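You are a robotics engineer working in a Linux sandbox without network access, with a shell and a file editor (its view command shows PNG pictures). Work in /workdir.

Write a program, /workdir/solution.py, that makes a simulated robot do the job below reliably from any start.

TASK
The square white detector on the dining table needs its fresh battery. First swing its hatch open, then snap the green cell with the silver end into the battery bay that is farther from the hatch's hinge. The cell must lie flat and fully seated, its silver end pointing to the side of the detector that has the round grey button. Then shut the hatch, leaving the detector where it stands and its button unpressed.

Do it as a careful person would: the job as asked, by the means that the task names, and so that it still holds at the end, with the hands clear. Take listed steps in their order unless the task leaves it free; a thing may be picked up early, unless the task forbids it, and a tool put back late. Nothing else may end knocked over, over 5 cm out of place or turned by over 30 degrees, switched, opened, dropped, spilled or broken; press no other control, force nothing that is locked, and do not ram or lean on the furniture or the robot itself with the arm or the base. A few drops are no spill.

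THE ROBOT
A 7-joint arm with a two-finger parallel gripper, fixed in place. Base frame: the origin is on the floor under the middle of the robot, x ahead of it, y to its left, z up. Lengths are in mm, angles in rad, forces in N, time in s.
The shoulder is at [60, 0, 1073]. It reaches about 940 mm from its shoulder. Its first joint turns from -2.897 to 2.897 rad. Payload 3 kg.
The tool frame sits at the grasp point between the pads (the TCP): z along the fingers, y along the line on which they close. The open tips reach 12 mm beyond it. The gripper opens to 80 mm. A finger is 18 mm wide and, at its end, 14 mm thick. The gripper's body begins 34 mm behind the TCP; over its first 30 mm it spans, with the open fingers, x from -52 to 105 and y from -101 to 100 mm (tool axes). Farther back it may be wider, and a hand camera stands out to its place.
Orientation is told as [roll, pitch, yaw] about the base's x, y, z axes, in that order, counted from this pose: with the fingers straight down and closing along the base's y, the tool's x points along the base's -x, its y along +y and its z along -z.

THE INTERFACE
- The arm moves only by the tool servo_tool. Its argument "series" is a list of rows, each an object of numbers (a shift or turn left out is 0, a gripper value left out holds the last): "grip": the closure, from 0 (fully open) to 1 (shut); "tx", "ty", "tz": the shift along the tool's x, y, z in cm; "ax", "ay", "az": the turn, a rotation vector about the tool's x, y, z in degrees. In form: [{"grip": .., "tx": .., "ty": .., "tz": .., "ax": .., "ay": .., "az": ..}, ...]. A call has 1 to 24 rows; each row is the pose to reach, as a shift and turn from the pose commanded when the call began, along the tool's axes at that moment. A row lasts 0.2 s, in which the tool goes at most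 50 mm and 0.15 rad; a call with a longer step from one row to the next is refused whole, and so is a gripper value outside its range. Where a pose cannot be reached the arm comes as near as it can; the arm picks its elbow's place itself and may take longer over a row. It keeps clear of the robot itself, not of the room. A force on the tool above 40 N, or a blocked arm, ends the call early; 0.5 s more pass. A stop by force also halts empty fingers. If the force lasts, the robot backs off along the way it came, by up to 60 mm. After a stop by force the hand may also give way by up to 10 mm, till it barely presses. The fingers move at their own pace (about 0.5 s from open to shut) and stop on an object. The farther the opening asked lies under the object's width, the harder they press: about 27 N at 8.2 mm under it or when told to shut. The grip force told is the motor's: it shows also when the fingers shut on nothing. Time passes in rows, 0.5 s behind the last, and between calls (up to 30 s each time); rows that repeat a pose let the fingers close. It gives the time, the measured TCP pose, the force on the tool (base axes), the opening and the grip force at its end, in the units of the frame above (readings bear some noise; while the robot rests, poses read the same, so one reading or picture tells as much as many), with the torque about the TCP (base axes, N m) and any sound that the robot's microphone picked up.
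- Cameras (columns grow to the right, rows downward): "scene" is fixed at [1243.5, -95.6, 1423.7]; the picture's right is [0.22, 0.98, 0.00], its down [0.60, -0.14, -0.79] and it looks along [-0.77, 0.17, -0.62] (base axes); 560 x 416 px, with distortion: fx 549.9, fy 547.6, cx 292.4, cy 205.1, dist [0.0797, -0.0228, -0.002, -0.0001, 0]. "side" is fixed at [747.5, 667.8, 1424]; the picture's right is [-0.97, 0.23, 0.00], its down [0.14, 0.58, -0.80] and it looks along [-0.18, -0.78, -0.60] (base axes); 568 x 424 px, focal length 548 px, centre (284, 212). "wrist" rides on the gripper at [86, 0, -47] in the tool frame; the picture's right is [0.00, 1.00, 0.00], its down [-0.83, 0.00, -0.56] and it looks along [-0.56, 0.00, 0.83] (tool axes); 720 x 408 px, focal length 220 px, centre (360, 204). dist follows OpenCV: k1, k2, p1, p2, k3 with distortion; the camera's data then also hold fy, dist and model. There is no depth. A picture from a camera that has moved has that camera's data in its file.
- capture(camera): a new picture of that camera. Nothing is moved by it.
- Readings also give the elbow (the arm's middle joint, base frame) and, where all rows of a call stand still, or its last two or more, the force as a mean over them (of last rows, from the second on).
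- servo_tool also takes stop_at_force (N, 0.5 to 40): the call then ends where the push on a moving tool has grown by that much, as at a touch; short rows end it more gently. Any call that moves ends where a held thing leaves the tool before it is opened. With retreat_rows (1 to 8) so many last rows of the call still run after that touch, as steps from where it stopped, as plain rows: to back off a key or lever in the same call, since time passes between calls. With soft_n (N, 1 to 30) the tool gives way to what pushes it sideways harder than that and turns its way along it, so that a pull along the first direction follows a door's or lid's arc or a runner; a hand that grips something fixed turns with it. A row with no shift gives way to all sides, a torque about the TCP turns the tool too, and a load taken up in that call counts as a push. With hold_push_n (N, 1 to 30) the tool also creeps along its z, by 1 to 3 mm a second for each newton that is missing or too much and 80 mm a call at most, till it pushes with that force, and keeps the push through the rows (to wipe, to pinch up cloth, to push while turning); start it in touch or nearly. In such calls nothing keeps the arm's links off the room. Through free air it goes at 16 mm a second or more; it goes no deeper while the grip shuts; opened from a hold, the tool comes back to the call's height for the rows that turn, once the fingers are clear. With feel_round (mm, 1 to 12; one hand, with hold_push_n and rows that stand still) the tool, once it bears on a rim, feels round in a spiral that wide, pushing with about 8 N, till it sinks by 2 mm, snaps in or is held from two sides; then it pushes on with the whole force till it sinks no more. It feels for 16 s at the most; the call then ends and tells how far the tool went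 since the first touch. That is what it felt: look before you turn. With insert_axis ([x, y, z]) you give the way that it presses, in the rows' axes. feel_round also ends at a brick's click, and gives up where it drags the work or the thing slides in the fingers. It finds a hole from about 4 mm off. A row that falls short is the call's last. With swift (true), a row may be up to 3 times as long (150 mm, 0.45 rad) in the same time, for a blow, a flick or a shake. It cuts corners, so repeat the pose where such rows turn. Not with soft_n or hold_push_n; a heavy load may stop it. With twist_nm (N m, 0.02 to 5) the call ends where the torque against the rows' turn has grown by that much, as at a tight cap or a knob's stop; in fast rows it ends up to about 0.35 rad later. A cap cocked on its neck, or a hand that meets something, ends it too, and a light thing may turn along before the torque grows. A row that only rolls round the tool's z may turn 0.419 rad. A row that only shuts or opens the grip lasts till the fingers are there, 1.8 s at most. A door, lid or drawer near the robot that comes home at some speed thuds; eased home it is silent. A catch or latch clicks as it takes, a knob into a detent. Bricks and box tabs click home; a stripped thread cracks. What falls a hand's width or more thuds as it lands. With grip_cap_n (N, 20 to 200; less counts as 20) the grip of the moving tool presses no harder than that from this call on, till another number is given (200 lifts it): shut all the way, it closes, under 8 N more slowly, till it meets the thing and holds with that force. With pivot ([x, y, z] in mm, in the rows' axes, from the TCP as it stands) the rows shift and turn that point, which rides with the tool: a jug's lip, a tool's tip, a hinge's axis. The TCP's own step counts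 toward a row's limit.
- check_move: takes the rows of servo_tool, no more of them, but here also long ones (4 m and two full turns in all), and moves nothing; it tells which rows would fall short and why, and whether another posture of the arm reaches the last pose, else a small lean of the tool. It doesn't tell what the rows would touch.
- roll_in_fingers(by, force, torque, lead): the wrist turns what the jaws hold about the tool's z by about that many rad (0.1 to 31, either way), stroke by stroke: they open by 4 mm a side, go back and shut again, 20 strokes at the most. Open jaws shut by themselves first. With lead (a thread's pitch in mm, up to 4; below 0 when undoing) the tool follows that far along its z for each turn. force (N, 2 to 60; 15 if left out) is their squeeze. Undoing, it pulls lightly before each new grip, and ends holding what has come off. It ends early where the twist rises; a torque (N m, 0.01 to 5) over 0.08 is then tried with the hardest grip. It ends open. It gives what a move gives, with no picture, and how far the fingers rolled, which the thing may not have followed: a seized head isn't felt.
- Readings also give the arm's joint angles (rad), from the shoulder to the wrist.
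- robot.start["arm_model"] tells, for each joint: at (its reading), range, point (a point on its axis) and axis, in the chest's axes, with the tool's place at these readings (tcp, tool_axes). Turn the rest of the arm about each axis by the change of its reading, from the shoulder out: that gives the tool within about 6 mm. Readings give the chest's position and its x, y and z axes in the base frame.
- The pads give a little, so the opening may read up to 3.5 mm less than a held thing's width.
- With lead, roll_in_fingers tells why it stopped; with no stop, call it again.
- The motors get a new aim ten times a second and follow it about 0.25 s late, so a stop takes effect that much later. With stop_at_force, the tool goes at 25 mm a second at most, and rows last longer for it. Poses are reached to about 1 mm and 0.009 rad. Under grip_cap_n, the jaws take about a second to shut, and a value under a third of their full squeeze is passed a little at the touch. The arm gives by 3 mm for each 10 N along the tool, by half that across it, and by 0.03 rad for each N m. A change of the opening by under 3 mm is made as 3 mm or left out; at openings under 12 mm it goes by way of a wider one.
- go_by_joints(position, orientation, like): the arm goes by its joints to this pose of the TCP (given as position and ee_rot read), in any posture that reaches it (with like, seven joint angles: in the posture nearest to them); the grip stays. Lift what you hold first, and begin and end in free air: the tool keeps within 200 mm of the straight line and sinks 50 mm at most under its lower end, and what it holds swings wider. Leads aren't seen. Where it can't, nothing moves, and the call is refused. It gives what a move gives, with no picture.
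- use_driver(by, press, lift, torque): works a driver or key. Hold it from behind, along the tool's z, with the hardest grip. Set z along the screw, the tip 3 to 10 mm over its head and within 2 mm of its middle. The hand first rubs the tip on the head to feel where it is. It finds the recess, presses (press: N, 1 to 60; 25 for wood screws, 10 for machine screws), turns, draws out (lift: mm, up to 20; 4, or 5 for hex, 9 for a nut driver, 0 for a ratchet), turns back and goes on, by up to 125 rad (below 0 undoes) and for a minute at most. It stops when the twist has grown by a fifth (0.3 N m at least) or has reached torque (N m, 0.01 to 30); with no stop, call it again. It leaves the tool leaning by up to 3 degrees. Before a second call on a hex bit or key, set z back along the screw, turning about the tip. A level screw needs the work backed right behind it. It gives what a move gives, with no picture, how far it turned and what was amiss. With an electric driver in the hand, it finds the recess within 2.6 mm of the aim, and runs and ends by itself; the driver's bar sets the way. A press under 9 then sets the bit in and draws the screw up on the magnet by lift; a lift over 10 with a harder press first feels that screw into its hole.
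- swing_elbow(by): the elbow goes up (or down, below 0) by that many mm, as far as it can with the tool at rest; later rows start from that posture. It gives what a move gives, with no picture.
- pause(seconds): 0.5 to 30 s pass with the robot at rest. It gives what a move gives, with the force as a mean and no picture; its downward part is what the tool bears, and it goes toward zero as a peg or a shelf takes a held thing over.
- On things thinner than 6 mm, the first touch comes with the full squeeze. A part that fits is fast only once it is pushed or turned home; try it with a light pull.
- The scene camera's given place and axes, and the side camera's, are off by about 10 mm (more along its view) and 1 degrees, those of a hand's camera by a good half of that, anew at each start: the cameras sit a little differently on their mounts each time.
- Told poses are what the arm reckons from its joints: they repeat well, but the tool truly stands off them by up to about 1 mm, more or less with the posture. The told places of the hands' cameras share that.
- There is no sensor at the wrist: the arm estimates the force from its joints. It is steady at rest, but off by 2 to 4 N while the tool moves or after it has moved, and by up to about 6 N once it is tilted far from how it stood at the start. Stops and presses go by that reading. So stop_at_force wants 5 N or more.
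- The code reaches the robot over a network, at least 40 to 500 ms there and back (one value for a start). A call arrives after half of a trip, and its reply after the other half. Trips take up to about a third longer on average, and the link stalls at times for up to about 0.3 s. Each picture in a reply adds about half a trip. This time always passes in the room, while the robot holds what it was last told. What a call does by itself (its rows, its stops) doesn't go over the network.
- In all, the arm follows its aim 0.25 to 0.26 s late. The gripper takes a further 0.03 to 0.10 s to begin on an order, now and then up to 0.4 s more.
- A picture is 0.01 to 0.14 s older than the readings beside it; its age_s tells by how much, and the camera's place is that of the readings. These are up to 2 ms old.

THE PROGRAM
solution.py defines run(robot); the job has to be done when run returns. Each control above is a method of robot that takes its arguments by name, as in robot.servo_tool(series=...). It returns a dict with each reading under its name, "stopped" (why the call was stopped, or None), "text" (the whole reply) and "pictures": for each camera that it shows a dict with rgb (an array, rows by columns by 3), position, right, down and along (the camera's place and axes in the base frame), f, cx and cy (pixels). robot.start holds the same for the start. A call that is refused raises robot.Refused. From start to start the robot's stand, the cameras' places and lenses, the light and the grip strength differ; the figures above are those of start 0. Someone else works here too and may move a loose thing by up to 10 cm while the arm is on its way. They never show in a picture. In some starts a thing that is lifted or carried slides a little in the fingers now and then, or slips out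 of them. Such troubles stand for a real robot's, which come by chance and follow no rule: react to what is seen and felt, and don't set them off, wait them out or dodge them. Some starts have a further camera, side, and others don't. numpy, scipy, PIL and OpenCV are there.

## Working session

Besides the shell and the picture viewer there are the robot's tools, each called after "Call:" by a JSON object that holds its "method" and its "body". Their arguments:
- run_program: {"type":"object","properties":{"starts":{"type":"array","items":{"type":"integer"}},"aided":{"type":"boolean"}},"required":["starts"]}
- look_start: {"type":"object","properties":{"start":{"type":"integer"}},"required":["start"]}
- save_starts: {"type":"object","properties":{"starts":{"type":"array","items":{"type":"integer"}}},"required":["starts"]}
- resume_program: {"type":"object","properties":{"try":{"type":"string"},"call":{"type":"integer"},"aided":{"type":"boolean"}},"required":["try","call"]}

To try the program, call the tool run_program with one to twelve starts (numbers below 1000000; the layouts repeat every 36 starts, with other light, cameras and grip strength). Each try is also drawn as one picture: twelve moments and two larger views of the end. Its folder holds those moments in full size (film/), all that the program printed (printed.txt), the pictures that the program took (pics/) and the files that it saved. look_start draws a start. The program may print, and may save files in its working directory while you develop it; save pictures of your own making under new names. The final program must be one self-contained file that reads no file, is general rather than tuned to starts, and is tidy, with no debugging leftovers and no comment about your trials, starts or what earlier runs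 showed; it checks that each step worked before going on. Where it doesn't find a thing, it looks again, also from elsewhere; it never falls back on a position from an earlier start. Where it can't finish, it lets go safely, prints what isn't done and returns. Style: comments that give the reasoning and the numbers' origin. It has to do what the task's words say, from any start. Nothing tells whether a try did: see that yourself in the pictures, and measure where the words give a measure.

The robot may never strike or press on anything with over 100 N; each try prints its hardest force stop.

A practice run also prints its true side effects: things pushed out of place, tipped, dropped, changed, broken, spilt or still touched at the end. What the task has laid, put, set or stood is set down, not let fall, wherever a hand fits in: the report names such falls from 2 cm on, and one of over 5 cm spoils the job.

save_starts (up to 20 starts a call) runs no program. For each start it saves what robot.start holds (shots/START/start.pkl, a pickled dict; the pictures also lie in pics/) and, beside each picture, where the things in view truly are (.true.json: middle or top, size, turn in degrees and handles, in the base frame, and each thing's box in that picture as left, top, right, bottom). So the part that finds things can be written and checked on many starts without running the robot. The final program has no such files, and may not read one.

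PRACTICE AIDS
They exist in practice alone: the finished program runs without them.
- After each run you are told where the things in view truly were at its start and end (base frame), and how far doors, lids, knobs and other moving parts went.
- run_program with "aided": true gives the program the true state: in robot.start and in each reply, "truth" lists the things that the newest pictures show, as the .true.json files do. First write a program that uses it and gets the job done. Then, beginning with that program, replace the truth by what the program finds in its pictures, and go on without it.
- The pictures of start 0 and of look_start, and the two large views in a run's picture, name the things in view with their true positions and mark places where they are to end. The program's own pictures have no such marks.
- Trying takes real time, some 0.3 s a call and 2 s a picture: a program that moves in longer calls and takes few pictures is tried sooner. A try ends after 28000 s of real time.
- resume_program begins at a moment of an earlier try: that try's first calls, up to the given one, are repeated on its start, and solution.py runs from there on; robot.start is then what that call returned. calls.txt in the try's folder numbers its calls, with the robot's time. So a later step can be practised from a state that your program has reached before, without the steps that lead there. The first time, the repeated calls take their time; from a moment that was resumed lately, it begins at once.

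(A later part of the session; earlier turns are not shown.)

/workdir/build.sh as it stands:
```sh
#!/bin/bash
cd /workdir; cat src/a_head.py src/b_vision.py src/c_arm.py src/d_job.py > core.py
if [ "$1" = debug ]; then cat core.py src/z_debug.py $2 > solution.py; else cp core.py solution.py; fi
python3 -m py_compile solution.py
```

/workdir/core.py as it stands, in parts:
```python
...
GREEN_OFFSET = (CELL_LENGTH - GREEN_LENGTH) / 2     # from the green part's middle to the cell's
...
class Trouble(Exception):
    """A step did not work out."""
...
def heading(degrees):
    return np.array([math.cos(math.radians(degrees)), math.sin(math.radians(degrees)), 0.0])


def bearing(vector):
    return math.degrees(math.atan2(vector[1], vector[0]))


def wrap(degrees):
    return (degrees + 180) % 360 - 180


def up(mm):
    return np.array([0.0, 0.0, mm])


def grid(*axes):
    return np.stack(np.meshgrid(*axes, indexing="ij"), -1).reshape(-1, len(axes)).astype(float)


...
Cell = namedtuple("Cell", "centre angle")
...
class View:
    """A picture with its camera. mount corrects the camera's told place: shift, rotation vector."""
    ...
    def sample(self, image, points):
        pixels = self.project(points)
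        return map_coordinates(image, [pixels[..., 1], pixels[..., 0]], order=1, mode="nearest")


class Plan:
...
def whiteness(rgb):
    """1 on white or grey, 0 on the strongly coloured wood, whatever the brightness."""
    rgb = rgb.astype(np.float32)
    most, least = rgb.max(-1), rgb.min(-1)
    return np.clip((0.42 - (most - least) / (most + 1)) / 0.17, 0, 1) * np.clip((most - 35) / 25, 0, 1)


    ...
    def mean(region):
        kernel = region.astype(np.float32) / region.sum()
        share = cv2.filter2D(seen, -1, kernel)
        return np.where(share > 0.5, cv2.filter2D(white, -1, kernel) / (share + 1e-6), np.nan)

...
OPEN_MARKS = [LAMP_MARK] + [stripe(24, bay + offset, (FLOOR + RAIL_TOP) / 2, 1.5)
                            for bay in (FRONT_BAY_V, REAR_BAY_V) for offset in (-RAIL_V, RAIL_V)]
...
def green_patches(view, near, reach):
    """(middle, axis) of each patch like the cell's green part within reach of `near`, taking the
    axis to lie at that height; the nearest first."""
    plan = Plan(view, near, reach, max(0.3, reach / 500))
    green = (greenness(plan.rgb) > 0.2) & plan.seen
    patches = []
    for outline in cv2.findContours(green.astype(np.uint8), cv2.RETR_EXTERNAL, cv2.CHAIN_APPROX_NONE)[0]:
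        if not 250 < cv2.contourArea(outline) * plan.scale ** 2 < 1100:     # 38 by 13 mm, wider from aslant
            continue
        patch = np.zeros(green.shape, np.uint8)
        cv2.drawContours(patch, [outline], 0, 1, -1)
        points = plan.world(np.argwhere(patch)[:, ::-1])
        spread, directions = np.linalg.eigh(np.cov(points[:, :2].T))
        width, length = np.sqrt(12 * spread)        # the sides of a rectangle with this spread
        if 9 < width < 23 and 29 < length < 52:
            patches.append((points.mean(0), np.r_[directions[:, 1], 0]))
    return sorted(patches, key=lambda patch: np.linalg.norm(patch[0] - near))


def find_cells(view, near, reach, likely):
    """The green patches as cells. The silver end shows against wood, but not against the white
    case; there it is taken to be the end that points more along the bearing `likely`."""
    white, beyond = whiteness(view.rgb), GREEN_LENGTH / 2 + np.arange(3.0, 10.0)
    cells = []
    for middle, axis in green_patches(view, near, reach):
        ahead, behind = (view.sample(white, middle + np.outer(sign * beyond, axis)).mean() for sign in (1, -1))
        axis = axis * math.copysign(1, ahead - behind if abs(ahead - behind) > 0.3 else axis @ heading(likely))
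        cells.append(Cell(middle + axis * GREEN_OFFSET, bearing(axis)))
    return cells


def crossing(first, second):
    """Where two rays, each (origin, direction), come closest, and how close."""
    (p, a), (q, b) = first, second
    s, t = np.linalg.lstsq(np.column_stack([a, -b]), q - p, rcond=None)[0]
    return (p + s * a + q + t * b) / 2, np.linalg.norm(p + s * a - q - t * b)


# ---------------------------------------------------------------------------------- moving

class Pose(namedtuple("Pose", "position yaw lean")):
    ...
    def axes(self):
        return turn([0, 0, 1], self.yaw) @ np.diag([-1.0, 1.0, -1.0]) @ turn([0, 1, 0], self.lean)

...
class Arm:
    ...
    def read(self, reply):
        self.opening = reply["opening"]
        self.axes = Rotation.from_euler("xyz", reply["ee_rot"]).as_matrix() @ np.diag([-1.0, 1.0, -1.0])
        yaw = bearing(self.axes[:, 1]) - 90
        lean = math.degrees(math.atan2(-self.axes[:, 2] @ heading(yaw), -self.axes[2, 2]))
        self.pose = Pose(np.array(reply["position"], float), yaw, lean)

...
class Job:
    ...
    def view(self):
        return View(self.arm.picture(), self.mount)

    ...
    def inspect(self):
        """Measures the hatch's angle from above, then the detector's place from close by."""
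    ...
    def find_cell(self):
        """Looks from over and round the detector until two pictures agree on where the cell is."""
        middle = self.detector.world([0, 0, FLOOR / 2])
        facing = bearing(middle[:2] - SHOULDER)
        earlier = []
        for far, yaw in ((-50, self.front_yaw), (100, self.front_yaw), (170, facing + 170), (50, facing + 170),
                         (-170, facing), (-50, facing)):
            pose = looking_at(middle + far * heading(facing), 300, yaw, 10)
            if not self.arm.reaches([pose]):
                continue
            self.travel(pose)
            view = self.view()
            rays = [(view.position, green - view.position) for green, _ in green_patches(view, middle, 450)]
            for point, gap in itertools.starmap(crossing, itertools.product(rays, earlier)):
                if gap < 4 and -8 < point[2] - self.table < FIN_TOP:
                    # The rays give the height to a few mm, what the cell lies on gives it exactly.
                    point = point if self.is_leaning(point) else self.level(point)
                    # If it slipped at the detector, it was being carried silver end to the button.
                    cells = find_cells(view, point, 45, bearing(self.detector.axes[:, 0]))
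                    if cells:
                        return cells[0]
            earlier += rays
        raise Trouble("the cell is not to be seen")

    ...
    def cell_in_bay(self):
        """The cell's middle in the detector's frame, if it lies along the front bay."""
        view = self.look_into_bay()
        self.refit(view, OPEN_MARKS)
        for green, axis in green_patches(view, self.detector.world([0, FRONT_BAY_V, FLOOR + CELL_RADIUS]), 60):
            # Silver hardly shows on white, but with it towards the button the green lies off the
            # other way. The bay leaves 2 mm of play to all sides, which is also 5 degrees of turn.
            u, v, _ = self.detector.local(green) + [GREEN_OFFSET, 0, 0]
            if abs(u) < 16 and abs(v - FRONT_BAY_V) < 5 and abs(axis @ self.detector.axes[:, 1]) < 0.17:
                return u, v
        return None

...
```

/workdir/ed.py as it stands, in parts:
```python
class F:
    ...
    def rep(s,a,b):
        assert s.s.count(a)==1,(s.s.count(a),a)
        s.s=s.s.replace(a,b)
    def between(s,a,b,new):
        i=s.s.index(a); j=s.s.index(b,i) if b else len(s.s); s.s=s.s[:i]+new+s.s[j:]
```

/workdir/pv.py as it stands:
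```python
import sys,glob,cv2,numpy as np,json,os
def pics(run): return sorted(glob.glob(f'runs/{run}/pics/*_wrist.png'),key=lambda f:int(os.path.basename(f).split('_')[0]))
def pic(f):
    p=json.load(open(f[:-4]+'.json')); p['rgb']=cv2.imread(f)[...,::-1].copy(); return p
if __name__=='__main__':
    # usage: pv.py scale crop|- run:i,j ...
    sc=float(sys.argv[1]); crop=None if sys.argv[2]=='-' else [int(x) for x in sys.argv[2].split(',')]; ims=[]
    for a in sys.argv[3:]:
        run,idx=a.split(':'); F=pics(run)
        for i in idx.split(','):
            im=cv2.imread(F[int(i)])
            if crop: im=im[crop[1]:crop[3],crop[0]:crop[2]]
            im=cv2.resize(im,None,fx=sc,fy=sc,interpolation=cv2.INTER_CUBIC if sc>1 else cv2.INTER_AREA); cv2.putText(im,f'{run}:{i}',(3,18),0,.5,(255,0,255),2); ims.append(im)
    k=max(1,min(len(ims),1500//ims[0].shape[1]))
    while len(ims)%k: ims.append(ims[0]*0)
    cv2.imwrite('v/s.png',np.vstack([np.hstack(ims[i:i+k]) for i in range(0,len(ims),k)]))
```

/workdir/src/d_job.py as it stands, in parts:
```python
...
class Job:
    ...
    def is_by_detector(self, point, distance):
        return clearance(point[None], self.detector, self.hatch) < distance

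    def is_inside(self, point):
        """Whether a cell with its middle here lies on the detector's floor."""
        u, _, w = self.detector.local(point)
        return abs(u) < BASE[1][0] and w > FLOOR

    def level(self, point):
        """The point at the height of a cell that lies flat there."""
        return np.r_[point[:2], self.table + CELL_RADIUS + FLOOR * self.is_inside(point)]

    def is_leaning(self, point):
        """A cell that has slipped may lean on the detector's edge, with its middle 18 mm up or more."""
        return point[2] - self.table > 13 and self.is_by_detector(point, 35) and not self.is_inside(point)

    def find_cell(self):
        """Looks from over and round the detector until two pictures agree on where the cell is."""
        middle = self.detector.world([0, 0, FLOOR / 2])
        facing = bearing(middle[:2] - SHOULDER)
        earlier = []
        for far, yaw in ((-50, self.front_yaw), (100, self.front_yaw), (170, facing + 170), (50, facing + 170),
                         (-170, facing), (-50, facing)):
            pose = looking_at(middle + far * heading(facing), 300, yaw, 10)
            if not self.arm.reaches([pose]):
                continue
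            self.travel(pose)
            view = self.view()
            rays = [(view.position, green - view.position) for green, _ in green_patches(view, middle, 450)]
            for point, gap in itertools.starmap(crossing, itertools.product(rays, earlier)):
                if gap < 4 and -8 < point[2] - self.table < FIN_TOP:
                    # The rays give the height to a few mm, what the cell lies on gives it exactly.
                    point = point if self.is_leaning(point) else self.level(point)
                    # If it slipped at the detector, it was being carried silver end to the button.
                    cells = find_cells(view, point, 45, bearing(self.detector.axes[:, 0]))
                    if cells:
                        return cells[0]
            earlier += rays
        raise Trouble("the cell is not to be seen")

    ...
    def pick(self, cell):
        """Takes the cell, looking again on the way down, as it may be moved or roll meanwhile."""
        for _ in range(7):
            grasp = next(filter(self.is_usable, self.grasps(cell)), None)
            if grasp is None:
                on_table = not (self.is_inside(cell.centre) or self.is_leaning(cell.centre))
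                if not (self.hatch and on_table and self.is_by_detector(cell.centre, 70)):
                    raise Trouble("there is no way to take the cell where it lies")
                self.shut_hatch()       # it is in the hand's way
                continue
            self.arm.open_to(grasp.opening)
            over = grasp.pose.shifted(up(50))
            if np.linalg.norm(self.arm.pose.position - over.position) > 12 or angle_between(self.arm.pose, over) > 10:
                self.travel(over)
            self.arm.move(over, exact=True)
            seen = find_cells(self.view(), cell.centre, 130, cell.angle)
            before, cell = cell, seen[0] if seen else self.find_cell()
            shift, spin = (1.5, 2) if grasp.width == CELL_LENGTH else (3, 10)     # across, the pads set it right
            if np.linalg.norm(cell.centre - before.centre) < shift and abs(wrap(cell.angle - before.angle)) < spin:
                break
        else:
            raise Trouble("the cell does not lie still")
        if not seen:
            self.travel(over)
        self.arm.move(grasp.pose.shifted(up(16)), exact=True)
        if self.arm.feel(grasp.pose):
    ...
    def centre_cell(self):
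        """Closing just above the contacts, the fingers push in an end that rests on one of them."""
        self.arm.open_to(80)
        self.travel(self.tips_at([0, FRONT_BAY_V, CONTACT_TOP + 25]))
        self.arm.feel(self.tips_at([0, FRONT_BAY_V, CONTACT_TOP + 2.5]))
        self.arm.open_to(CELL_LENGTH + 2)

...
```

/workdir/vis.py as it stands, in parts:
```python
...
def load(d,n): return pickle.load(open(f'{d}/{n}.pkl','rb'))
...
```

View /workdir/v/s.png

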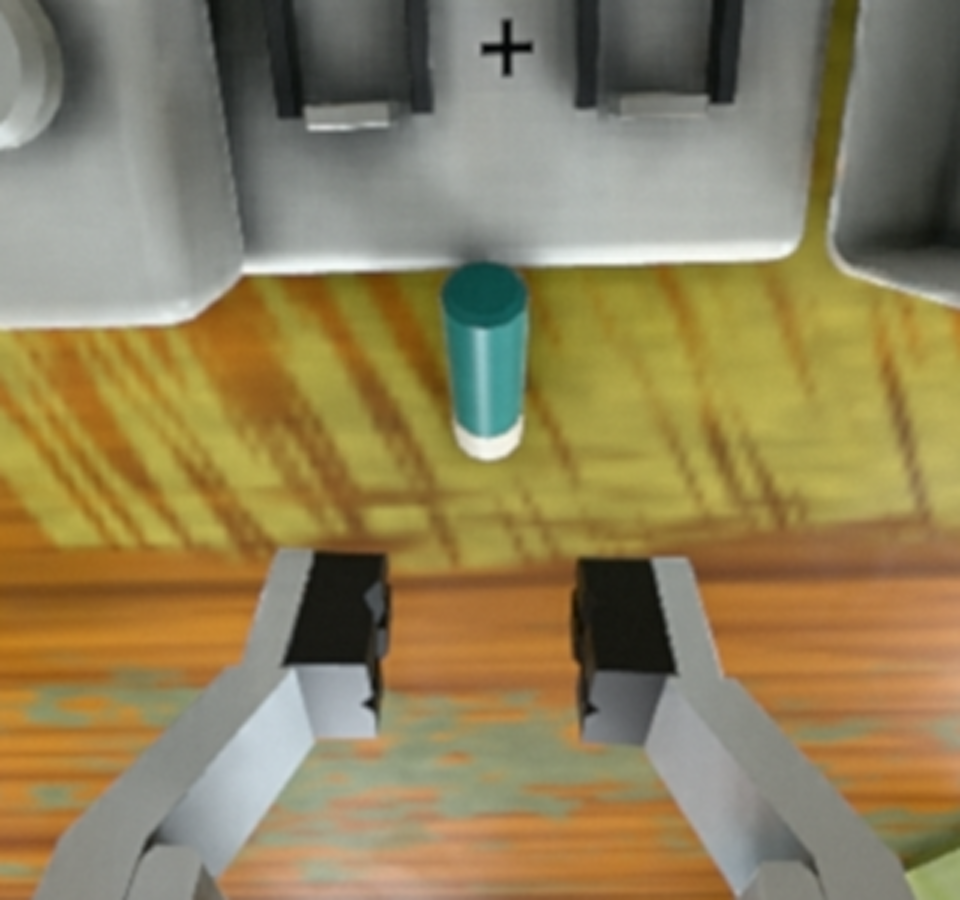

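```bash
cd /workdir && cp -r src src_v3 && cp core.py core_old.py && cat > e1.py <<'EOF'
from ed import F
with F('src/b_vision.py') as f:
    f.rep('''    """(middle, axis) of each patch like the cell's green part within reach of `near`, taking the
    axis to lie at that height; the nearest first."""''','''    """(middle, axis, length) of each patch like the cell's green part within reach of `near`,
    taking the axis to lie at that height; the nearest first."""''')
    f.rep("np.r_[directions[:, 1], 0]))","np.r_[directions[:, 1], 0], length))")
    f.between('def find_cells(','def crossing(','''def find_cells(view, near, reach, likely):
    """The green patches as cells. The silver end shows against wood, but not against the white
    case; if neither end tells, it is taken to be the one that points more along the bearing `likely`."""
    white = whiteness(view.rgb)

    def silver(end, outward):
        # White just beyond the green speaks for silver and wood against it, but where the white
        # goes on past the cell's length it is the case, and tells nothing.
        close, far = (view.sample(white, end + np.outer(mm, outward)).mean() for mm in ((2, 3, 4, 5), (18, 20, 22)))
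        return (close - 0.3) * (1 - far)

    cells = []
    for middle, axis, length in green_patches(view, near, reach):
        ahead = silver(middle + axis * length / 2, axis) - silver(middle - axis * length / 2, -axis)
        axis = axis * math.copysign(1, ahead if abs(ahead) > 0.15 else axis @ heading(likely))
        cells.append(Cell(middle + axis * GREEN_OFFSET, bearing(axis)))
    return cells


''')
with F('src/d_job.py') as f:
    f.rep("for green, _ in green_patches(view, middle, 450)","for green, _, _ in green_patches(view, middle, 450)")
    f.rep("for green, axis in green_patches(","for green, axis, _ in green_patches(")
EOF
cat ed.py; python3 e1.py; ./build.sh; sed -n '/^def find_cells/,/^def crossing/p' core.py
```

```text
class F:
    def __init__(s,p): s.p=p; s.s=open(p).read()
    def __enter__(s): return s
    def __exit__(s,t,*a):
        if t is None: open(s.p,'w').write(s.s)
    def rep(s,a,b):
        assert s.s.count(a)==1,(s.s.count(a),a)
        s.s=s.s.replace(a,b)
    def between(s,a,b,new):
        i=s.s.index(a); j=s.s.index(b,i) if b else len(s.s); s.s=s.s[:i]+new+s.s[j:]
def find_cells(view, near, reach, likely):
    """The green patches as cells. The silver end shows against wood, but not against the white
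    case; if neither end tells, it is taken to be the one that points more along the bearing `likely`."""
    white = whiteness(view.rgb)

    def silver(end, outward):
        # White just beyond the green speaks for silver and wood against it, but where the white
        # goes on past the cell's length it is the case, and tells nothing.
        close, far = (view.sample(white, end + np.outer(mm, outward)).mean() for mm in ((2, 3, 4, 5), (18, 20, 22)))
        return (close - 0.3) * (1 - far)

    cells = []
    for middle, axis, length in green_patches(view, near, reach):
        ahead = silver(middle + axis * length / 2, axis) - silver(middle - axis * length / 2, -axis)
        axis = axis * math.copysign(1, ahead if abs(ahead) > 0.15 else axis @ heading(likely))
        cells.append(Cell(middle + axis * GREEN_OFFSET, bearing(axis)))
    return cells


def crossing(first, second):
```

```bash
cd /workdir && cat src/z_debug.py && grep -n "silver\|green_patches" core.py | cut -c1-150 && grep -m3 -B2 "^calibrate" runs/013_start12/log.txt | cut -c1-260
```

```text
# ======== debug wrapper (development only) ========
_run = run
def run(robot):
    import pickle, functools
    log = open('log.txt', 'w'); state = {'truth': None, 'n': 0, 't': 0}
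    def P(*a): print(*a, file=log); log.flush()
    def T():
        t = {x['name']: x for x in state['truth'] or []}
        c, h, b = t.get('rechargeable cell'), t.get('detector hatch'), t.get('detector front bay')
        return f"| cell {c and (c['centre'], c['yaw'], c['tilt'])} hatch {h and h['now']} bay {b and (b['top'], b['yaw'])}"
    class Spy:
        Refused = robot.Refused; start = robot.start
        def __getattr__(s, name):
            def call(**k):
                o = getattr(robot, name)(**k)
                if name != 'check_move': state['n'] += 1
                if name == 'capture': state['truth'] = o.get('truth') or state['truth']
                if name == 'servo_tool':
                    state['t'] = o['time']
                    P('      ', state['n'], o['time'], len(k['series']), o['position'], o['ee_rot'], 'F', o['wrist_force'], 'op', o['opening'], o.get('heard', ''), (o['stopped'] or '')[:90])
                if name == 'capture': P('       ', state['n'], 'capture', T())
                o.pop('truth', None)
                return o
            return call
    def fmt(r):
        if isinstance(r, Detector): return f"Det({np.round(r.world([0, FRONT_BAY_V, FLOOR]), 2)}, {r.yaw:.2f}, {r.side})"
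        if isinstance(r, Cell): return f"Cell({np.round(r.centre, 1)}, {r.angle:.1f})"
        if isinstance(r, Grasp): return f"Grasp({np.round(r.pose.position, 1)}, {r.pose.yaw:.0f}, {r.pose.lean}, {r.width}, {r.ready})"
        if isinstance(r, (list, tuple)): return '[' + ', '.join(fmt(x) for x in r) + ']'
        if isinstance(r, np.ndarray): return str(np.round(r, 3).tolist()) if r.size < 10 else '..'
        if isinstance(r, float): return f'{r:.2f}'
        return str(r)[:60]
    def spy(f, name):
        @functools.wraps(f)
        def g(*a, **k):
            try: r = f(*a, **k)
            except Exception as e:
                P('!!', name, repr(e)); raise
            P(name, fmt(r), T()); return r
        return g
    G = globals()
    for n in ('calibrate', 'fit_detector', 'hatch_angle', 'find_cells', 'has_moved'): G[n] = spy(G[n], n)
    for n in ('press', 'pick', 'lay_aside', 'put_in_bay', 'cell_in_bay', 'swing_hatch', 'find_cell', 'centre_cell'):
        if hasattr(Job, n): setattr(Job, n, spy(getattr(Job, n), n))
    if 'inject' in G: G['inject'](P)
    _run(Spy())
99:# angle is the bearing in which the silver end points.
322:def green_patches(view, near, reach):
342:    """The green patches as cells. The silver end shows against wood, but not against the white
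346:    def silver(end, outward):
347:        # White just beyond the green speaks for silver and wood against it, but where the white
353:    for middle, axis, length in green_patches(view, near, reach):
354:        ahead = silver(middle + axis * length / 2, axis) - silver(middle - axis * length / 2, -axis)
726:            rays = [(view.position, green - view.position) for green, _, _ in green_patches(view, middle, 450)]
731:                    # If it slipped at the detector, it was being carried silver end to the button.
742:        ready_yaw = cell.angle + 90 * self.detector.side        # turned to front_yaw, silver points along u
886:        for green, axis, _ in green_patches(view, self.detector.world([0, FRONT_BAY_V, FLOOR + CELL_RADIUS]), 60):
       13 23.4 6 [567.1, 196.3, 936.2] [-0.002, 0.525, -3.018] F [-0.1, 0.3, 1.2] op 80.0  
        14 capture | cell ([830.0, 150.0, 777.0], 90.0, 0) hatch -0.0 bay ([670.0, 198.0, 795.0], 0.0)
calibrate [769.90, [-0.356, -0.722, 3.071, 0.0, -0.007, -0.019], ..] | cell ([830.0, 150.0, 777.0], 90.0, 0) hatch -0.0 bay ([670.0, 198.0, 795.0], 0.0)
```

```bash
cd /workdir && cat > t7.py <<'EOF'
import glob,re,os,json,collections,numpy as np
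import core,core_old
from pv import pics,pic
from multiprocessing import Pool
def one(d):
    run=os.path.basename(d); out=[]
    if not os.path.exists(d+'/log.txt'): return out
    L=open(d+'/log.txt').read().splitlines()
    m=[l for l in L if l.startswith('calibrate [')]
    if not m: return out
    mount=np.array(eval(re.search(r'calibrate \[[\d.]+, (\[.*?\])',m[0]).group(1)))
    caps=[(int(l.split()[0]),i) for i,l in enumerate(L) if ' capture ' in l]
    for n,i in caps:
        if i+1>=len(L) or not L[i+1].startswith('find_cells [Cell'): continue
        f=f'{d}/pics/{n:03d}_wrist.png'
        if not os.path.exists(f): continue
        t=re.search(r'cell \((\[.*?\]), ([-\d.]+), (\d+)',L[i])
        if not t: continue
        c,yaw,tilt=np.array(eval(t.group(1))),float(t.group(2)),int(t.group(3))
        p=pic(f); r=[]
        for M in (core_old,core):
            v=M.View(p,mount); a=[M.find_cells(v,c,60,yaw+k) for k in (0,180)]
            if not a[0]: r.append('none'); continue
            ok=[abs(M.wrap(x[0].angle-yaw))<90 for x in a]
            r.append('right' if all(ok) else 'wrong' if not any(ok) else 'likely')
        out.append((run,n,tuple(r),c.tolist(),yaw,tilt))
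    return out
if __name__=='__main__':
    with Pool(4) as P: R=sum(P.map(one,sorted(glob.glob('runs/0*_start*'))),[])
    print(collections.Counter(r[2] for r in R))
    for r in R:
        if r[2][1] in('wrong',) or (r[2][0]=='right' and r[2][1]!='right'): print(r)
EOF
python3 t7.py | head -50
```

```text
multiprocessing.pool.RemoteTraceback: 
"""
Traceback (most recent call last):
  File "/workdir/t7.py", line 11, in one
    mount=np.array(eval(re.search(r'calibrate \[[\d.]+, (\[.*?\])',m[0]).group(1)))
                   ~~~~^^^^^^^^^^^^^^^^^^^^^^^^^^^^^^^^^^^^^^^^^^^^^^^^^^^^^^^^^^^
  File "<string>", line 1
    [ 5.289e+00  6.819e+00 -9.287e+00  4.000e-03  5.000e-03 -7.000e-03]
      ^^^^^^^^^^^^^^^^^^^^^^^^^^^^^^^
SyntaxError: invalid syntax. Perhaps you forgot a comma?
"""

The above exception was the direct cause of the following exception:

Traceback (most recent call last):
  File "/workdir/t7.py", line 29, in <module>
    with Pool(4) as P: R=sum(P.map(one,sorted(glob.glob('runs/0*_start*'))),[])
                             ~~~~~^^^^^^^^^^^^^^^^^^^^^^^^^^^^^^^^^^^^^^^^^
  File "<string>", line 1
    [ 5.289e+00  6.819e+00 -9.287e+00  4.000e-03  5.000e-03 -7.000e-03]
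      ^^^^^^^^^^^^^^^^^^^^^^^^^^^^^^^
SyntaxError: invalid syntax. Perhaps you forgot a comma?
```

```bash
cd /workdir && sed -i "s|mount=np.array(eval(re.search(r'calibrate \\\\\[\[\\\\d.\]+, (\\\\\[.\*?\\\\\])',m\[0\]).group(1)))|mount=np.array(re.search(r'calibrate \\\\[[\\\\d.]+, \\\\[(.*?)\\\\]',m[0]).group(1).replace(',',' ').split(),float)|" t7.py && grep -n "mount=" t7.py && python3 t7.py 2>&1| tail -40
```

```text
11:    mount=np.array(re.search(r'calibrate \[[\d.]+, \[(.*?)\]',m[0]).group(1).replace(',',' ').split(),float)
Counter({('right', 'right'): 17, ('none', 'none'): 16, ('wrong', 'right'): 4, ('likely', 'likely'): 1, ('wrong', 'wrong'): 1})
('013_start2', 87, ('wrong', 'wrong'), [703.0, 166.0, 777.0], -4.0, 0)
```

```bash
cd /workdir && python3 - <<'EOF'
s=open('t7.py').read()
s=s.replace("    for n,i in caps:\n","    F=[f for f in pics(run) if not os.path.basename(f).startswith('000')]\n    if len(F)!=len(caps): print('skip',run,len(F),len(caps)); return out\n    for (n,i),f in zip(caps,F):\n")
s=s.replace("        f=f'{d}/pics/{n:03d}_wrist.png'\n","")
s=s.replace("out.append((run,n,","out.append((run,os.path.basename(f),")
open('t7.py','w').write(s)
EOF
python3 t7.py 2>&1| tail -40
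```

```text
Counter({('right', 'right'): 148, ('likely', 'right'): 20, ('wrong', 'right'): 11, ('likely', 'likely'): 9, ('right', 'likely'): 2, ('none', 'none'): 1})
('009_start2', '104_wrist.png', ('right', 'likely'), [705.0, 68.0, 777.0], 2.0, 0)
('012_start6', '161_wrist.png', ('right', 'likely'), [793.0, 163.0, 777.0], -92.0, 45)
```

```bash
cd /workdir && python3 - <<'EOF'
import cv2,numpy as np
a=[cv2.imread(f) for f in ('runs/009_start2/pics/104_wrist.png','runs/012_start6/pics/161_wrist.png')]
cv2.imwrite('v/s.png',np.hstack([cv2.resize(x[40:340,180:540],None,fx=2,fy=2,interpolation=cv2.INTER_CUBIC) for x in a]))
EOF
```

```text
(no output)
```

View /workdir/v/s.png

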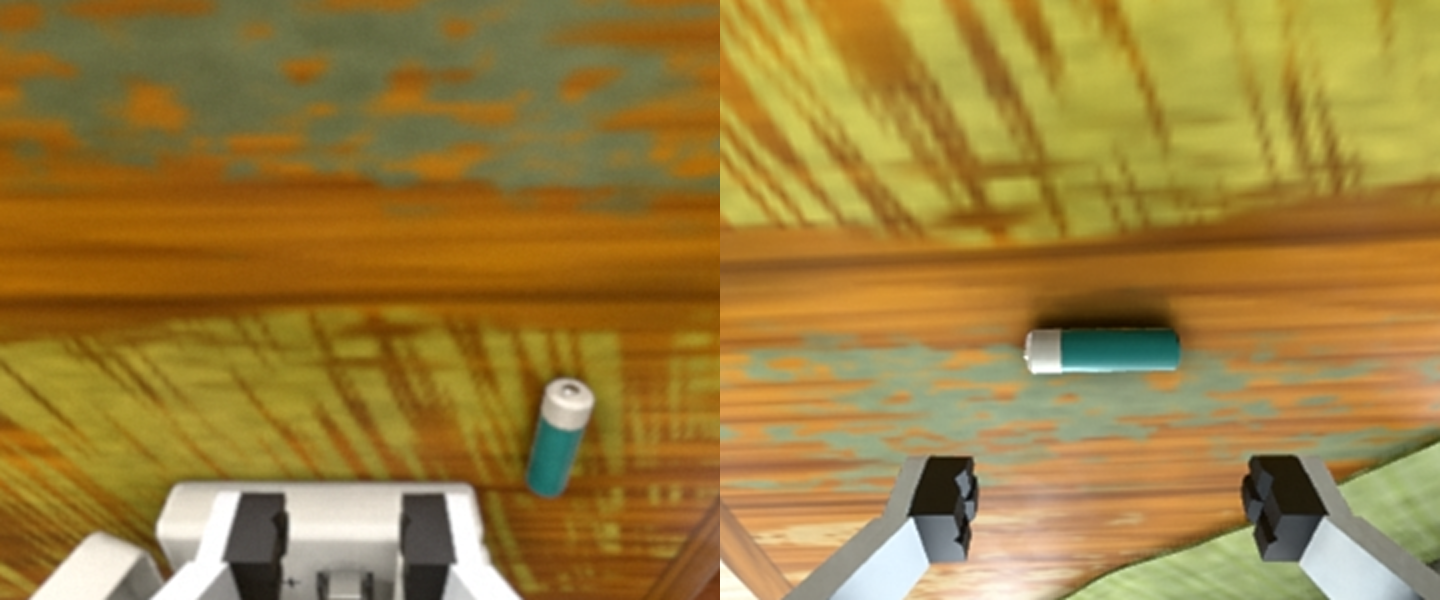

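```bash
cd /workdir && cat > t8.py <<'EOF'
import glob,re,os,pickle,numpy as np,core
from core import *
from pv import pics,pic
from multiprocessing import Pool
def one(d):
    run=os.path.basename(d); out=[]
    if not os.path.exists(d+'/log.txt'): return out
    L=open(d+'/log.txt').read().splitlines()
    m=[l for l in L if l.startswith('calibrate [')]
    if not m: return out
    g=re.search(r'calibrate \[([\d.]+), \[(.*?)\]',m[0]); table=float(g.group(1)); mount=np.array(g.group(2).replace(',',' ').split(),float)
    caps=[i for i,l in enumerate(L) if ' capture ' in l]
    F=[f for f in pics(run) if not os.path.basename(f).startswith('000')]
    if len(F)!=len(caps): return out
    for i,f in zip(caps,F):
        t=re.search(r'cell \((\[.*?\]), ([-\d.]+), (\d+)',L[i]); b=re.search(r'bay \((\[.*?\])',L[i])
        if not t: continue
        c,yaw=np.array(eval(t.group(1))),float(t.group(2))
        if c[2]>table+22: continue
        v=View(pic(f),mount); P=green_patches(v,c,60)
        if not P or np.linalg.norm(P[0][0]-c)>14: continue
        mid,ax,ln=P[0]
        if ax@heading(yaw)<0: ax=-ax
        if abs(ax@heading(yaw))<.9: continue
        n=np.cross(up(1),ax); A=np.arange(-45,45.1,.5); B=np.arange(-18,18.1,.5)
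        pts=mid+A[None,:,None]*ax+B[:,None,None]*n
        im=np.stack([v.sample(v.rgb[...,k].astype(np.float32),pts) for k in range(3)],-1)
        out.append(dict(f=f,im=im,ln=ln,z=c[2]-table,used=L[i+1].startswith('find_cells') if i+1<len(L) else False,c=c,yaw=yaw,mount=mount,dist=np.linalg.norm(v.position-c)))
    return out
if __name__=='__main__':
    with Pool(4) as P: R=sum(P.map(one,sorted(glob.glob('runs/0*_start*'))),[])
    pickle.dump(R,open('v/cells.pkl','wb')); print(len(R),sum(r['used'] for r in R))
EOF
python3 t8.py; cat > t9.py <<'EOF'
import pickle,numpy as np,cv2
from core import whiteness
from scipy.ndimage import map_coordinates
R=pickle.load(open('v/cells.pkl','rb'))
def S(img,a,b): 
    a,b=np.meshgrid(a,b); return map_coordinates(img,[(b+18)*2,(a+45)*2],order=1,mode='nearest').mean()
def ev(r,kind):
    im=r['im']; img={'w':whiteness(im),'m':np.log(im.min(-1)+30),'n':im.min(-1)/(im.max(-1)+15)}[kind]; o=[]
    for s in (1,-1):
        a=s*(r['ln']/2+np.array([2,3,4,5.])); o.append(S(img,a,[-2,0,2])-max(S(img,a,[11,13]),S(img,a,[-11,-13])))
    return o
for k in ('w','m','n'):
    E=np.array([ev(r,k) for r in R]); d=E[:,0]-E[:,1]
    print(k,np.round(np.percentile(d,[0,.5,1,2,5,20,50]),2),'silver',np.round(np.percentile(E[:,0],[0,1,5,50]),2),'plain',np.round(np.percentile(E[:,1],[0,5,50,95,99,100]),2))
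    if k=='n': idx=np.argsort(d)[:24]; dd=d
ims=[]
for i in idx:
    x=cv2.resize(R[i]['im'][...,::-1].astype(np.uint8),None,fx=1.6,fy=1.6); cv2.putText(x,f"{dd[i]:.2f} z{R[i]['z']:.0f} d{R[i]['dist']:.0f} {'U' if R[i]['used'] else ''}",(2,12),0,.45,(255,0,255),1); ims.append(x)
cv2.imwrite('v/s.png',np.vstack([np.hstack(ims[i:i+4]) for i in range(0,24,4)]))
EOF
python3 t9.py
```

```text
661 177
w [-0.85 -0.37 -0.09  0.25  0.48  0.97  1.  ] silver [-0.1   0.    0.15  1.  ] plain [-1.   -0.87 -0.05  0.1   0.32  0.96]
m [-0.17  0.06  0.08  0.14  0.33  0.82  1.28] silver [-0.52 -0.25  0.17  0.91] plain [-1.75 -0.67 -0.33  0.02  0.22  0.59]
n [-0.07 -0.03  0.06  0.15  0.24  0.48  0.64] silver [-0.13  0.03  0.15  0.52] plain [-0.74 -0.35 -0.13  0.02  0.19  0.36]
```

View /workdir/v/s.png

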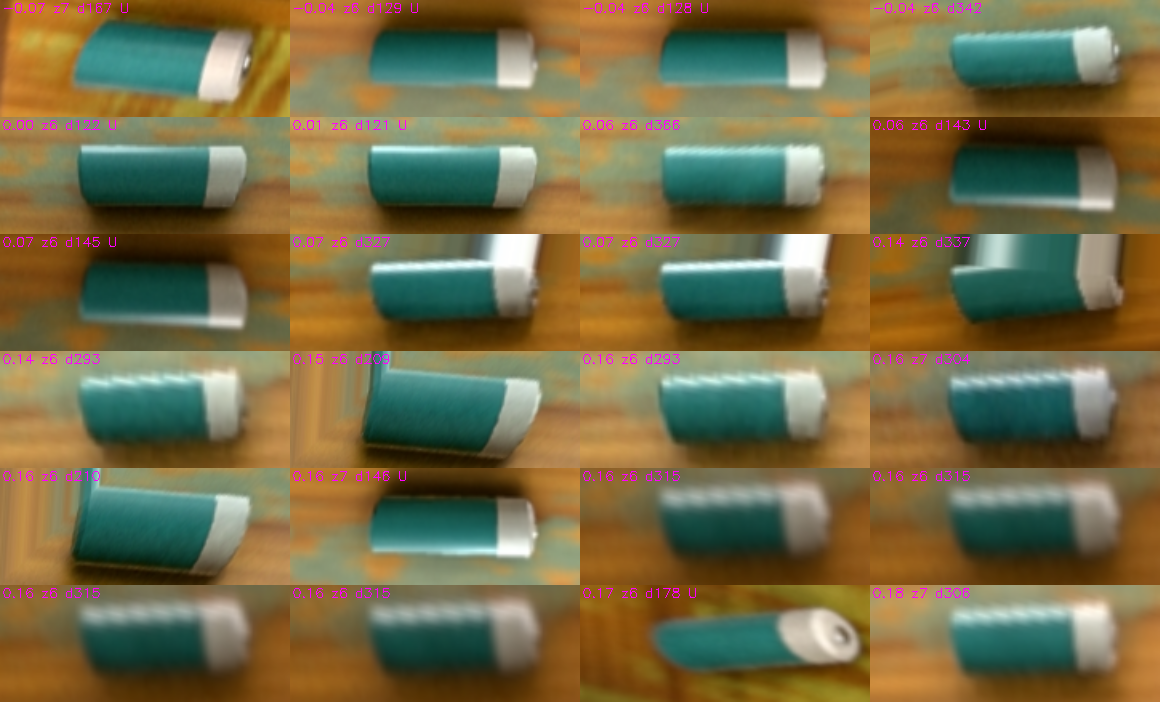

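```bash
cd /workdir && cat > t9.py <<'EOF'
import pickle,numpy as np,cv2,itertools
from core import whiteness
from scipy.ndimage import map_coordinates
R=[r for r in pickle.load(open('v/cells.pkl','rb'))]
def S(img,a,b): 
    a,b=np.meshgrid(a,b); return map_coordinates(img,[(b+18)*2,(a+45)*2],order=1,mode='nearest').mean()
lean=np.array([r['z']>10 for r in R]); print(lean.sum())
best=None
for off,mode,c0 in itertools.product(([2,3,4,5.],[3,4,5,6.],[3,5,7.]),('none','mean','max','min'),(30,)):
    E=[]
    for r in R:
        img=np.log(r['im'].min(-1)+c0); o=[]
        for s in (1,-1):
            a=s*(r['ln']/2+np.array(off)); sd=[S(img,a,[11,13]),S(img,a,[-11,-13])]
            o.append(S(img,a,[-3,0,3])-{'none':0,'mean':np.mean(sd),'max':max(sd),'min':min(sd)}[mode])
        E.append(o[0]-o[1])
    d=np.array(E); print(off,mode,'flat',np.round(np.percentile(d[~lean],[0,.3,1,2,5,50]),2),'lean',np.round(np.percentile(d[lean],[0,5,20,50]),2))
    if off==[3,4,5,6.] and mode=='mean': dd=d
idx=np.argsort(dd)[:16]; ims=[]
for i in idx:
    x=cv2.resize(R[i]['im'][...,::-1].astype(np.uint8),None,fx=1.6,fy=1.6); cv2.putText(x,f"{dd[i]:.2f} z{R[i]['z']:.0f} d{R[i]['dist']:.0f} {'U' if R[i]['used'] else ''}",(2,12),0,.45,(255,0,255),1); ims.append(x)
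cv2.imwrite('v/s.png',np.vstack([np.hstack(ims[i:i+4]) for i in range(0,16,4)]))
EOF
python3 t9.py
```

```text
104
[2, 3, 4, 5.0] none flat [-0.35 -0.25 -0.18  0.04  0.44  0.87] lean [-0.06  0.01  0.24  0.3 ]
[2, 3, 4, 5.0] mean flat [0.25 0.33 0.45 0.47 0.55 1.28] lean [0.35 0.44 0.96 1.33]
[2, 3, 4, 5.0] max flat [-0.18 -0.09  0.07  0.11  0.29  1.27] lean [0.64 0.73 0.97 1.33]
[2, 3, 4, 5.0] min flat [0.07 0.12 0.19 0.25 0.34 1.34] lean [0.05 0.14 0.94 1.29]
[3, 4, 5, 6.0] none flat [-0.22 -0.21 -0.16 -0.05  0.4   0.91] lean [-0.02  0.03  0.23  0.3 ]
[3, 4, 5, 6.0] mean flat [0.31 0.37 0.47 0.49 0.57 1.33] lean [0.43 0.47 1.05 1.32]
[3, 4, 5, 6.0] max flat [-0.15 -0.03  0.05  0.12  0.3   1.32] lean [0.75 0.81 0.99 1.31]
[3, 4, 5, 6.0] min flat [0.01 0.1  0.23 0.33 0.44 1.4 ] lean [0.09 0.12 1.09 1.26]
[3, 5, 7.0] none flat [-0.2  -0.19 -0.15 -0.06  0.4   0.89] lean [-0.01  0.02  0.13  0.29]
[3, 5, 7.0] mean flat [0.33 0.38 0.48 0.5  0.58 1.31] lean [0.35 0.5  0.92 1.26]
[3, 5, 7.0] max flat [-0.16 -0.05  0.03  0.1   0.28  1.28] lean [0.71 0.81 0.87 1.16]
[3, 5, 7.0] min flat [0.25 0.26 0.31 0.37 0.47 1.39] lean [-0.01  0.2   0.97  1.24]
```

View /workdir/v/s.png

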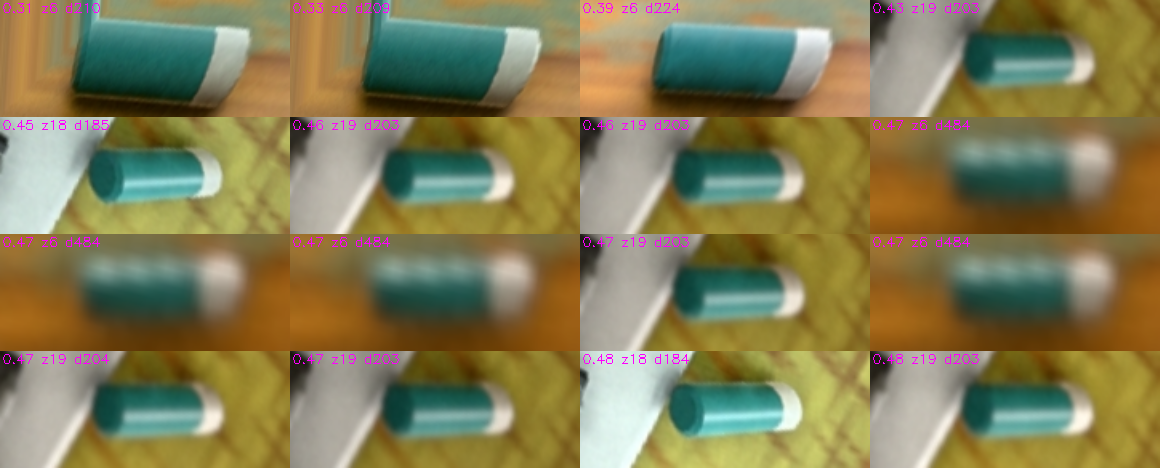

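```bash
cd /workdir && cat > e2.py <<'EOF'
from ed import F
with F('src/b_vision.py') as f:
    f.between('def find_cells(','def crossing(','''def silver_side(view, middle, axis, length):
    """Positive if the silver end is the one along `axis`. Just beyond the green, that end is paler
    than the table beside it, be that wood, paint or glare; beyond the other end is more of the same."""
    pale = np.log(view.rgb.min(-1) + 30.0)

    def mean(sign, aside):
        offsets = grid(sign * (length / 2 + np.arange(3, 7)), aside)
        return view.sample(pale, middle + offsets @ [axis, np.cross(up(1), axis)]).mean()

    ahead, behind = (mean(sign, (-3, 0, 3)) - mean(sign, (-13, -11, 11, 13)) for sign in (1, -1))
    return ahead - behind


''')
with F('src/d_job.py') as f:
    f.rep('''    def find_cell(self):
''','''    def cell_near(self, view, point, reach):
        """The cell nearest to the point, or None. Silver does not show on the white case, but a
        cell that lies there has slipped on its way in, with that end towards the button."""
        for middle, axis, length in green_patches(view, point, reach):
            side = axis @ self.detector.axes[:, 0] if self.is_inside(middle) else silver_side(view, middle, axis, length)
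            axis = axis * math.copysign(1, side)
            return Cell(middle + axis * GREEN_OFFSET, bearing(axis))
        return None

    def find_cell(self):
''')
    f.rep('''                    point = point if self.is_leaning(point) else self.level(point)
                    # If it slipped at the detector, it was being carried silver end to the button.
                    cells = find_cells(view, point, 45, bearing(self.detector.axes[:, 0]))
                    if cells:
                        return cells[0]
''','''                    cell = self.cell_near(view, point if self.is_leaning(point) else self.level(point), 45)
                    if cell:
                        return cell
''')
    f.rep('''                on_table = not (self.is_inside(cell.centre) or self.is_leaning(cell.centre))
                if not (self.hatch and on_table and self.is_by_detector(cell.centre, 70)):
                    raise Trouble("there is no way to take the cell where it lies")
''','''                if self.is_inside(cell.centre):
                    self.centre_cell()
                    raise Trouble("the cell lay askew on the bay")
                if not self.hatch or self.is_leaning(cell.centre) or not self.is_by_detector(cell.centre, 70):
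                    raise Trouble("there is no way to take the cell where it lies")
''')
    f.rep('''            seen = find_cells(self.view(), cell.centre, 130, cell.angle)
            before, cell = cell, seen[0] if seen else self.find_cell()
''','''            seen = self.cell_near(self.view(), cell.centre, 130)
            before, cell = cell, seen or self.find_cell()
''')
with F('src/z_debug.py') as f:
    f.rep("'hatch_angle', 'find_cells', 'has_moved'","'hatch_angle', 'silver_side', 'has_moved'")
    f.rep("'find_cell', 'centre_cell'","'find_cell', 'cell_near', 'centre_cell'")
EOF
python3 e2.py && ./build.sh debug && grep -n "INJECT" -B3 -A3 runs/013_start1/log.txt | cut -c1-150; grep -n "" runs/013_start1/calls.txt | sed -n '85,125p' | cut -c1-110
```

```text
84-       64 84.4 7 [572.8, 218.1, 824.3] [0.004, 0.001, 1.539] F [0.7, -0.1, -1.6] op 49.0  
85-       65 85.5 3 [572.1, 195.8, 829.3] [0.004, 0.002, 1.531] F [0.2, 0.1, -2.9] op 49.0  
86-       66 86.5 2 [580.1, 194.9, 826.8] [-0.009, -0.002, 1.532] F [-1.0, -0.6, -2.3] op 49.0  
87:INJECT perch [ 8.2 -9.5 44. ]
88-       67 87.6 2 [580.1, 194.9, 826.8] [-0.009, -0.002, 1.53] F [-0.9, -0.6, -2.0] op 61.9  
89-       68 88.6 2 [580.1, 194.9, 826.8] [-0.009, -0.002, 1.53] F [-0.9, -0.6, -2.1] op 74.2  
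90-       69 90.0 4 [580.3, 194.3, 915.5] [0.0, -0.005, 1.53] F [-0.8, -0.2, -0.9] op 74.2  
85:85 97.2 s check_move
86:86 99.1 s servo_tool
87:87 99.2 s capture
88:88 100.9 s servo_tool
89:89 102.4 s servo_tool
90:90 102.5 s capture
91:91 104.3 s servo_tool
92:92 104.4 s capture
93:93 105.5 s servo_tool
94:94 105.6 s capture
95:95 105.8 s check_move
96:96 107.4 s servo_tool
97:97 107.5 s capture
98:98 107.7 s check_move
99:99 109.6 s servo_tool
100:100 109.7 s capture
101:101 111.2 s servo_tool
102:102 112.7 s servo_tool
103:103 112.8 s capture
104:104 114.8 s servo_tool
105:105 114.8 s capture
106:106 116.0 s servo_tool
107:107 116.0 s capture
108:108 116.3 s check_move
109:109 117.8 s servo_tool
110:110 117.9 s capture
111:111 118.1 s check_move
112:112 119.8 s servo_tool
113:113 119.9 s capture
114:114 121.4 s servo_tool
115:115 122.9 s servo_tool
116:116 123.0 s capture
117:117 125.0 s servo_tool
118:118 125.0 s capture
119:119 126.1 s servo_tool
120:120 126.2 s capture
121:121 126.5 s check_move
122:122 128.0 s servo_tool
123:123 128.1 s capture
124:124 128.3 s check_move
125:125 130.1 s servo_tool
```

```bash
cd /workdir && cat > src/y_resume.py <<'EOF'


# development only: resume with the hatch open
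def inject(P):
    real = Job.find_detector
    def find(self):
        G = globals(); keep, insp = G['SHUT_MARKS'], Job.inspect
        G['SHUT_MARKS'] = OPEN_MARKS; Job.inspect = lambda s: None
        try: real(self)
        finally: G['SHUT_MARKS'] = keep; Job.inspect = insp
        self.inspect()
    Job.find_detector = find
EOF
./build.sh debug src/y_resume.py; grep -n " 90.0 s\| 88.6 s" runs/013_start1/calls.txt; grep -A4 INJECT runs/013_start12/log.txt | cut -c1-100
```

```text
74:74 88.6 s servo_tool
75:75 90.0 s servo_tool
INJECT edge [72.2 13.  39. ]
       77 117.4 2 [742.5, 214.2, 821.4] [0.002, 0.0, 1.539] F [0.0, -0.6, 0.1] op 62.2  
       78 118.7 2 [742.5, 214.2, 821.4] [0.002, 0.0, 1.539] F [-0.3, -0.6, 0.0] op 74.2  
       79 120.5 5 [742.9, 214.6, 914.8] [-0.002, -0.002, 1.539] F [0.5, -0.1, -0.4] op 74.2  
       80 122.6 7 [673.2, 320.4, 998.5] [-0.002, 0.316, 1.541] F [0.7, 0.0, -0.3] op 74.2  
```

```bash
cd /workdir && grep -n " 120.5 s" runs/013_start12/calls.txt
```

```text
86:86 120.5 s servo_tool
```

Call:
{"method": "resume_program", "body": {"try": "013_start1", "call": 75, "aided": true}}

```text
start 1: the program ran to its end; ended at 151 s after 35 calls; force stops 0; side effects: none; picture: runs/014_start1/film.png
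truly, at the start (base frame, mm): detector hatch middle [570.0, 222.0, 814.0], turned to -0.0 degrees (shut 0.0, open 110.0); rechargeable cell middle [730.0, 150.0, 777.0], turned 90.0 degrees; detector front bay top [570.0, 198.0, 795.0], turned 0.0 degrees; detector test button middle [590.0, 162.0, 827.0], slid to -0.0 (shut 0.0, open 4.0); carbon monoxide detector middle [570.0, 207.0, 795.0], turned 0.0 degrees
truly, at the end (base frame, mm): detector hatch middle [572.0, 301.0, 836.0], turned to 110.0 degrees (shut 0.0, open 110.0); rechargeable cell middle [576.0, 191.0, 807.0], turned -18.0 degrees; detector front bay top [571.0, 196.0, 795.0], turned 0.0 degrees
truly, parts that move: detector hatch turns from 0 (shut) to 110 (open) degrees: -0 at the start, -0 to 110 on the way, 110 at the end; detector test button slides from 0 (shut) to 4 (open) mm: -0 at the start, -0 to -0 on the way, -0 at the end
Trouble: the detector was not found.
Trouble: the detector was not found.
Not done: finding the detector, opening the hatch, seating the cell, shutting the hatch.
```

```bash
cd /workdir && grep -v "^   " runs/014_start1/log.txt | cut -c1-150 | head -20; head -8 runs/014_start1/log.txt | cut -c1-120; python3 pv.py 0.7 - 014_start1:1,2,3,4
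```

```text
       1 92.1 8 [581.1, 194.9, 1122.9] [0.0, -0.005, 1.533] F [-1.4, 0.0, -1.4] op 74.2  
       2 95.5 14 [568.0, -0.6, 1123.7] [-0.003, 0.002, -0.002] F [-0.8, 0.0, 0.1] op 74.2  
        3 capture | cell ([576.0, 191.0, 807.0], -18.0, 66) hatch 110.0 bay ([571.0, 196.0, 795.0], 0.0)
       4 98.9 13 [448.1, 326.7, 1123.2] [0.0, -0.002, 0.703] F [0.0, -1.0, -0.1] op 74.2  
        5 capture | cell ([576.0, 191.0, 807.0], -18.0, 66) hatch 110.0 bay ([571.0, 196.0, 795.0], 0.0)
       6 104.2 23 [448.1, -326.6, 1123.1] [-0.005, 0.004, -0.698] F [-0.8, -0.9, 0.2] op 74.2  
        7 capture | cell ([576.0, 191.0, 807.0], -18.0, 66) hatch 110.0 bay ([571.0, 196.0, 795.0], 0.0)
       8 109.7 24 [218.9, 307.7, 1123.7] [0.0, 0.002, 0.904] F [-1.0, -0.7, -1.1] op 74.2  
```

View /workdir/v/s.png

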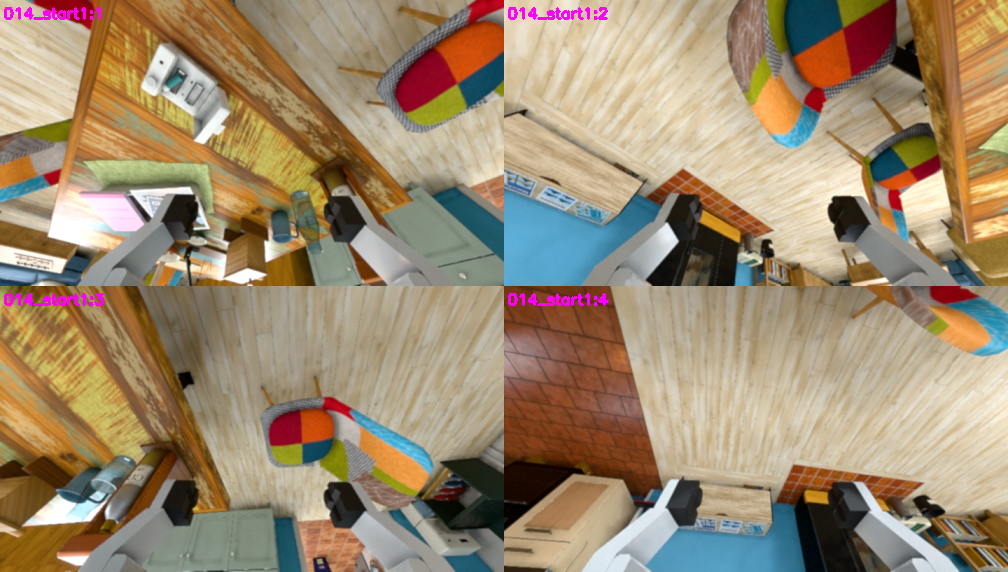

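```bash
cd /workdir && cat > src/y_resume.py <<'EOF'


# development only: resume with the hatch open
def inject(P):
    real = Job.find_detector
    def find(self):
        G = globals(); keep, insp, wb = G['SHUT_MARKS'], Job.inspect, G['white_boxes']
        G['SHUT_MARKS'] = OPEN_MARKS; Job.inspect = lambda s: None
        bay = [x for x in self.robot.capture(camera='scene').get('truth', []) if 'bay' in x['name']]
        G['white_boxes'] = lambda *a: [(1.0, np.array([PLACE[0], PLACE[1], 785.0]))]
        Job.rough_places = lambda s: [np.array([PLACE[0], PLACE[1], 785.0])]
        try: real(self)
        finally: G['SHUT_MARKS'] = keep; Job.inspect = insp
        self.inspect()
    Job.find_detector = find
EOF
./build.sh debug src/y_resume.py; echo "PLACE=(570,207)" >> solution.py
```

```text
(no output)
```

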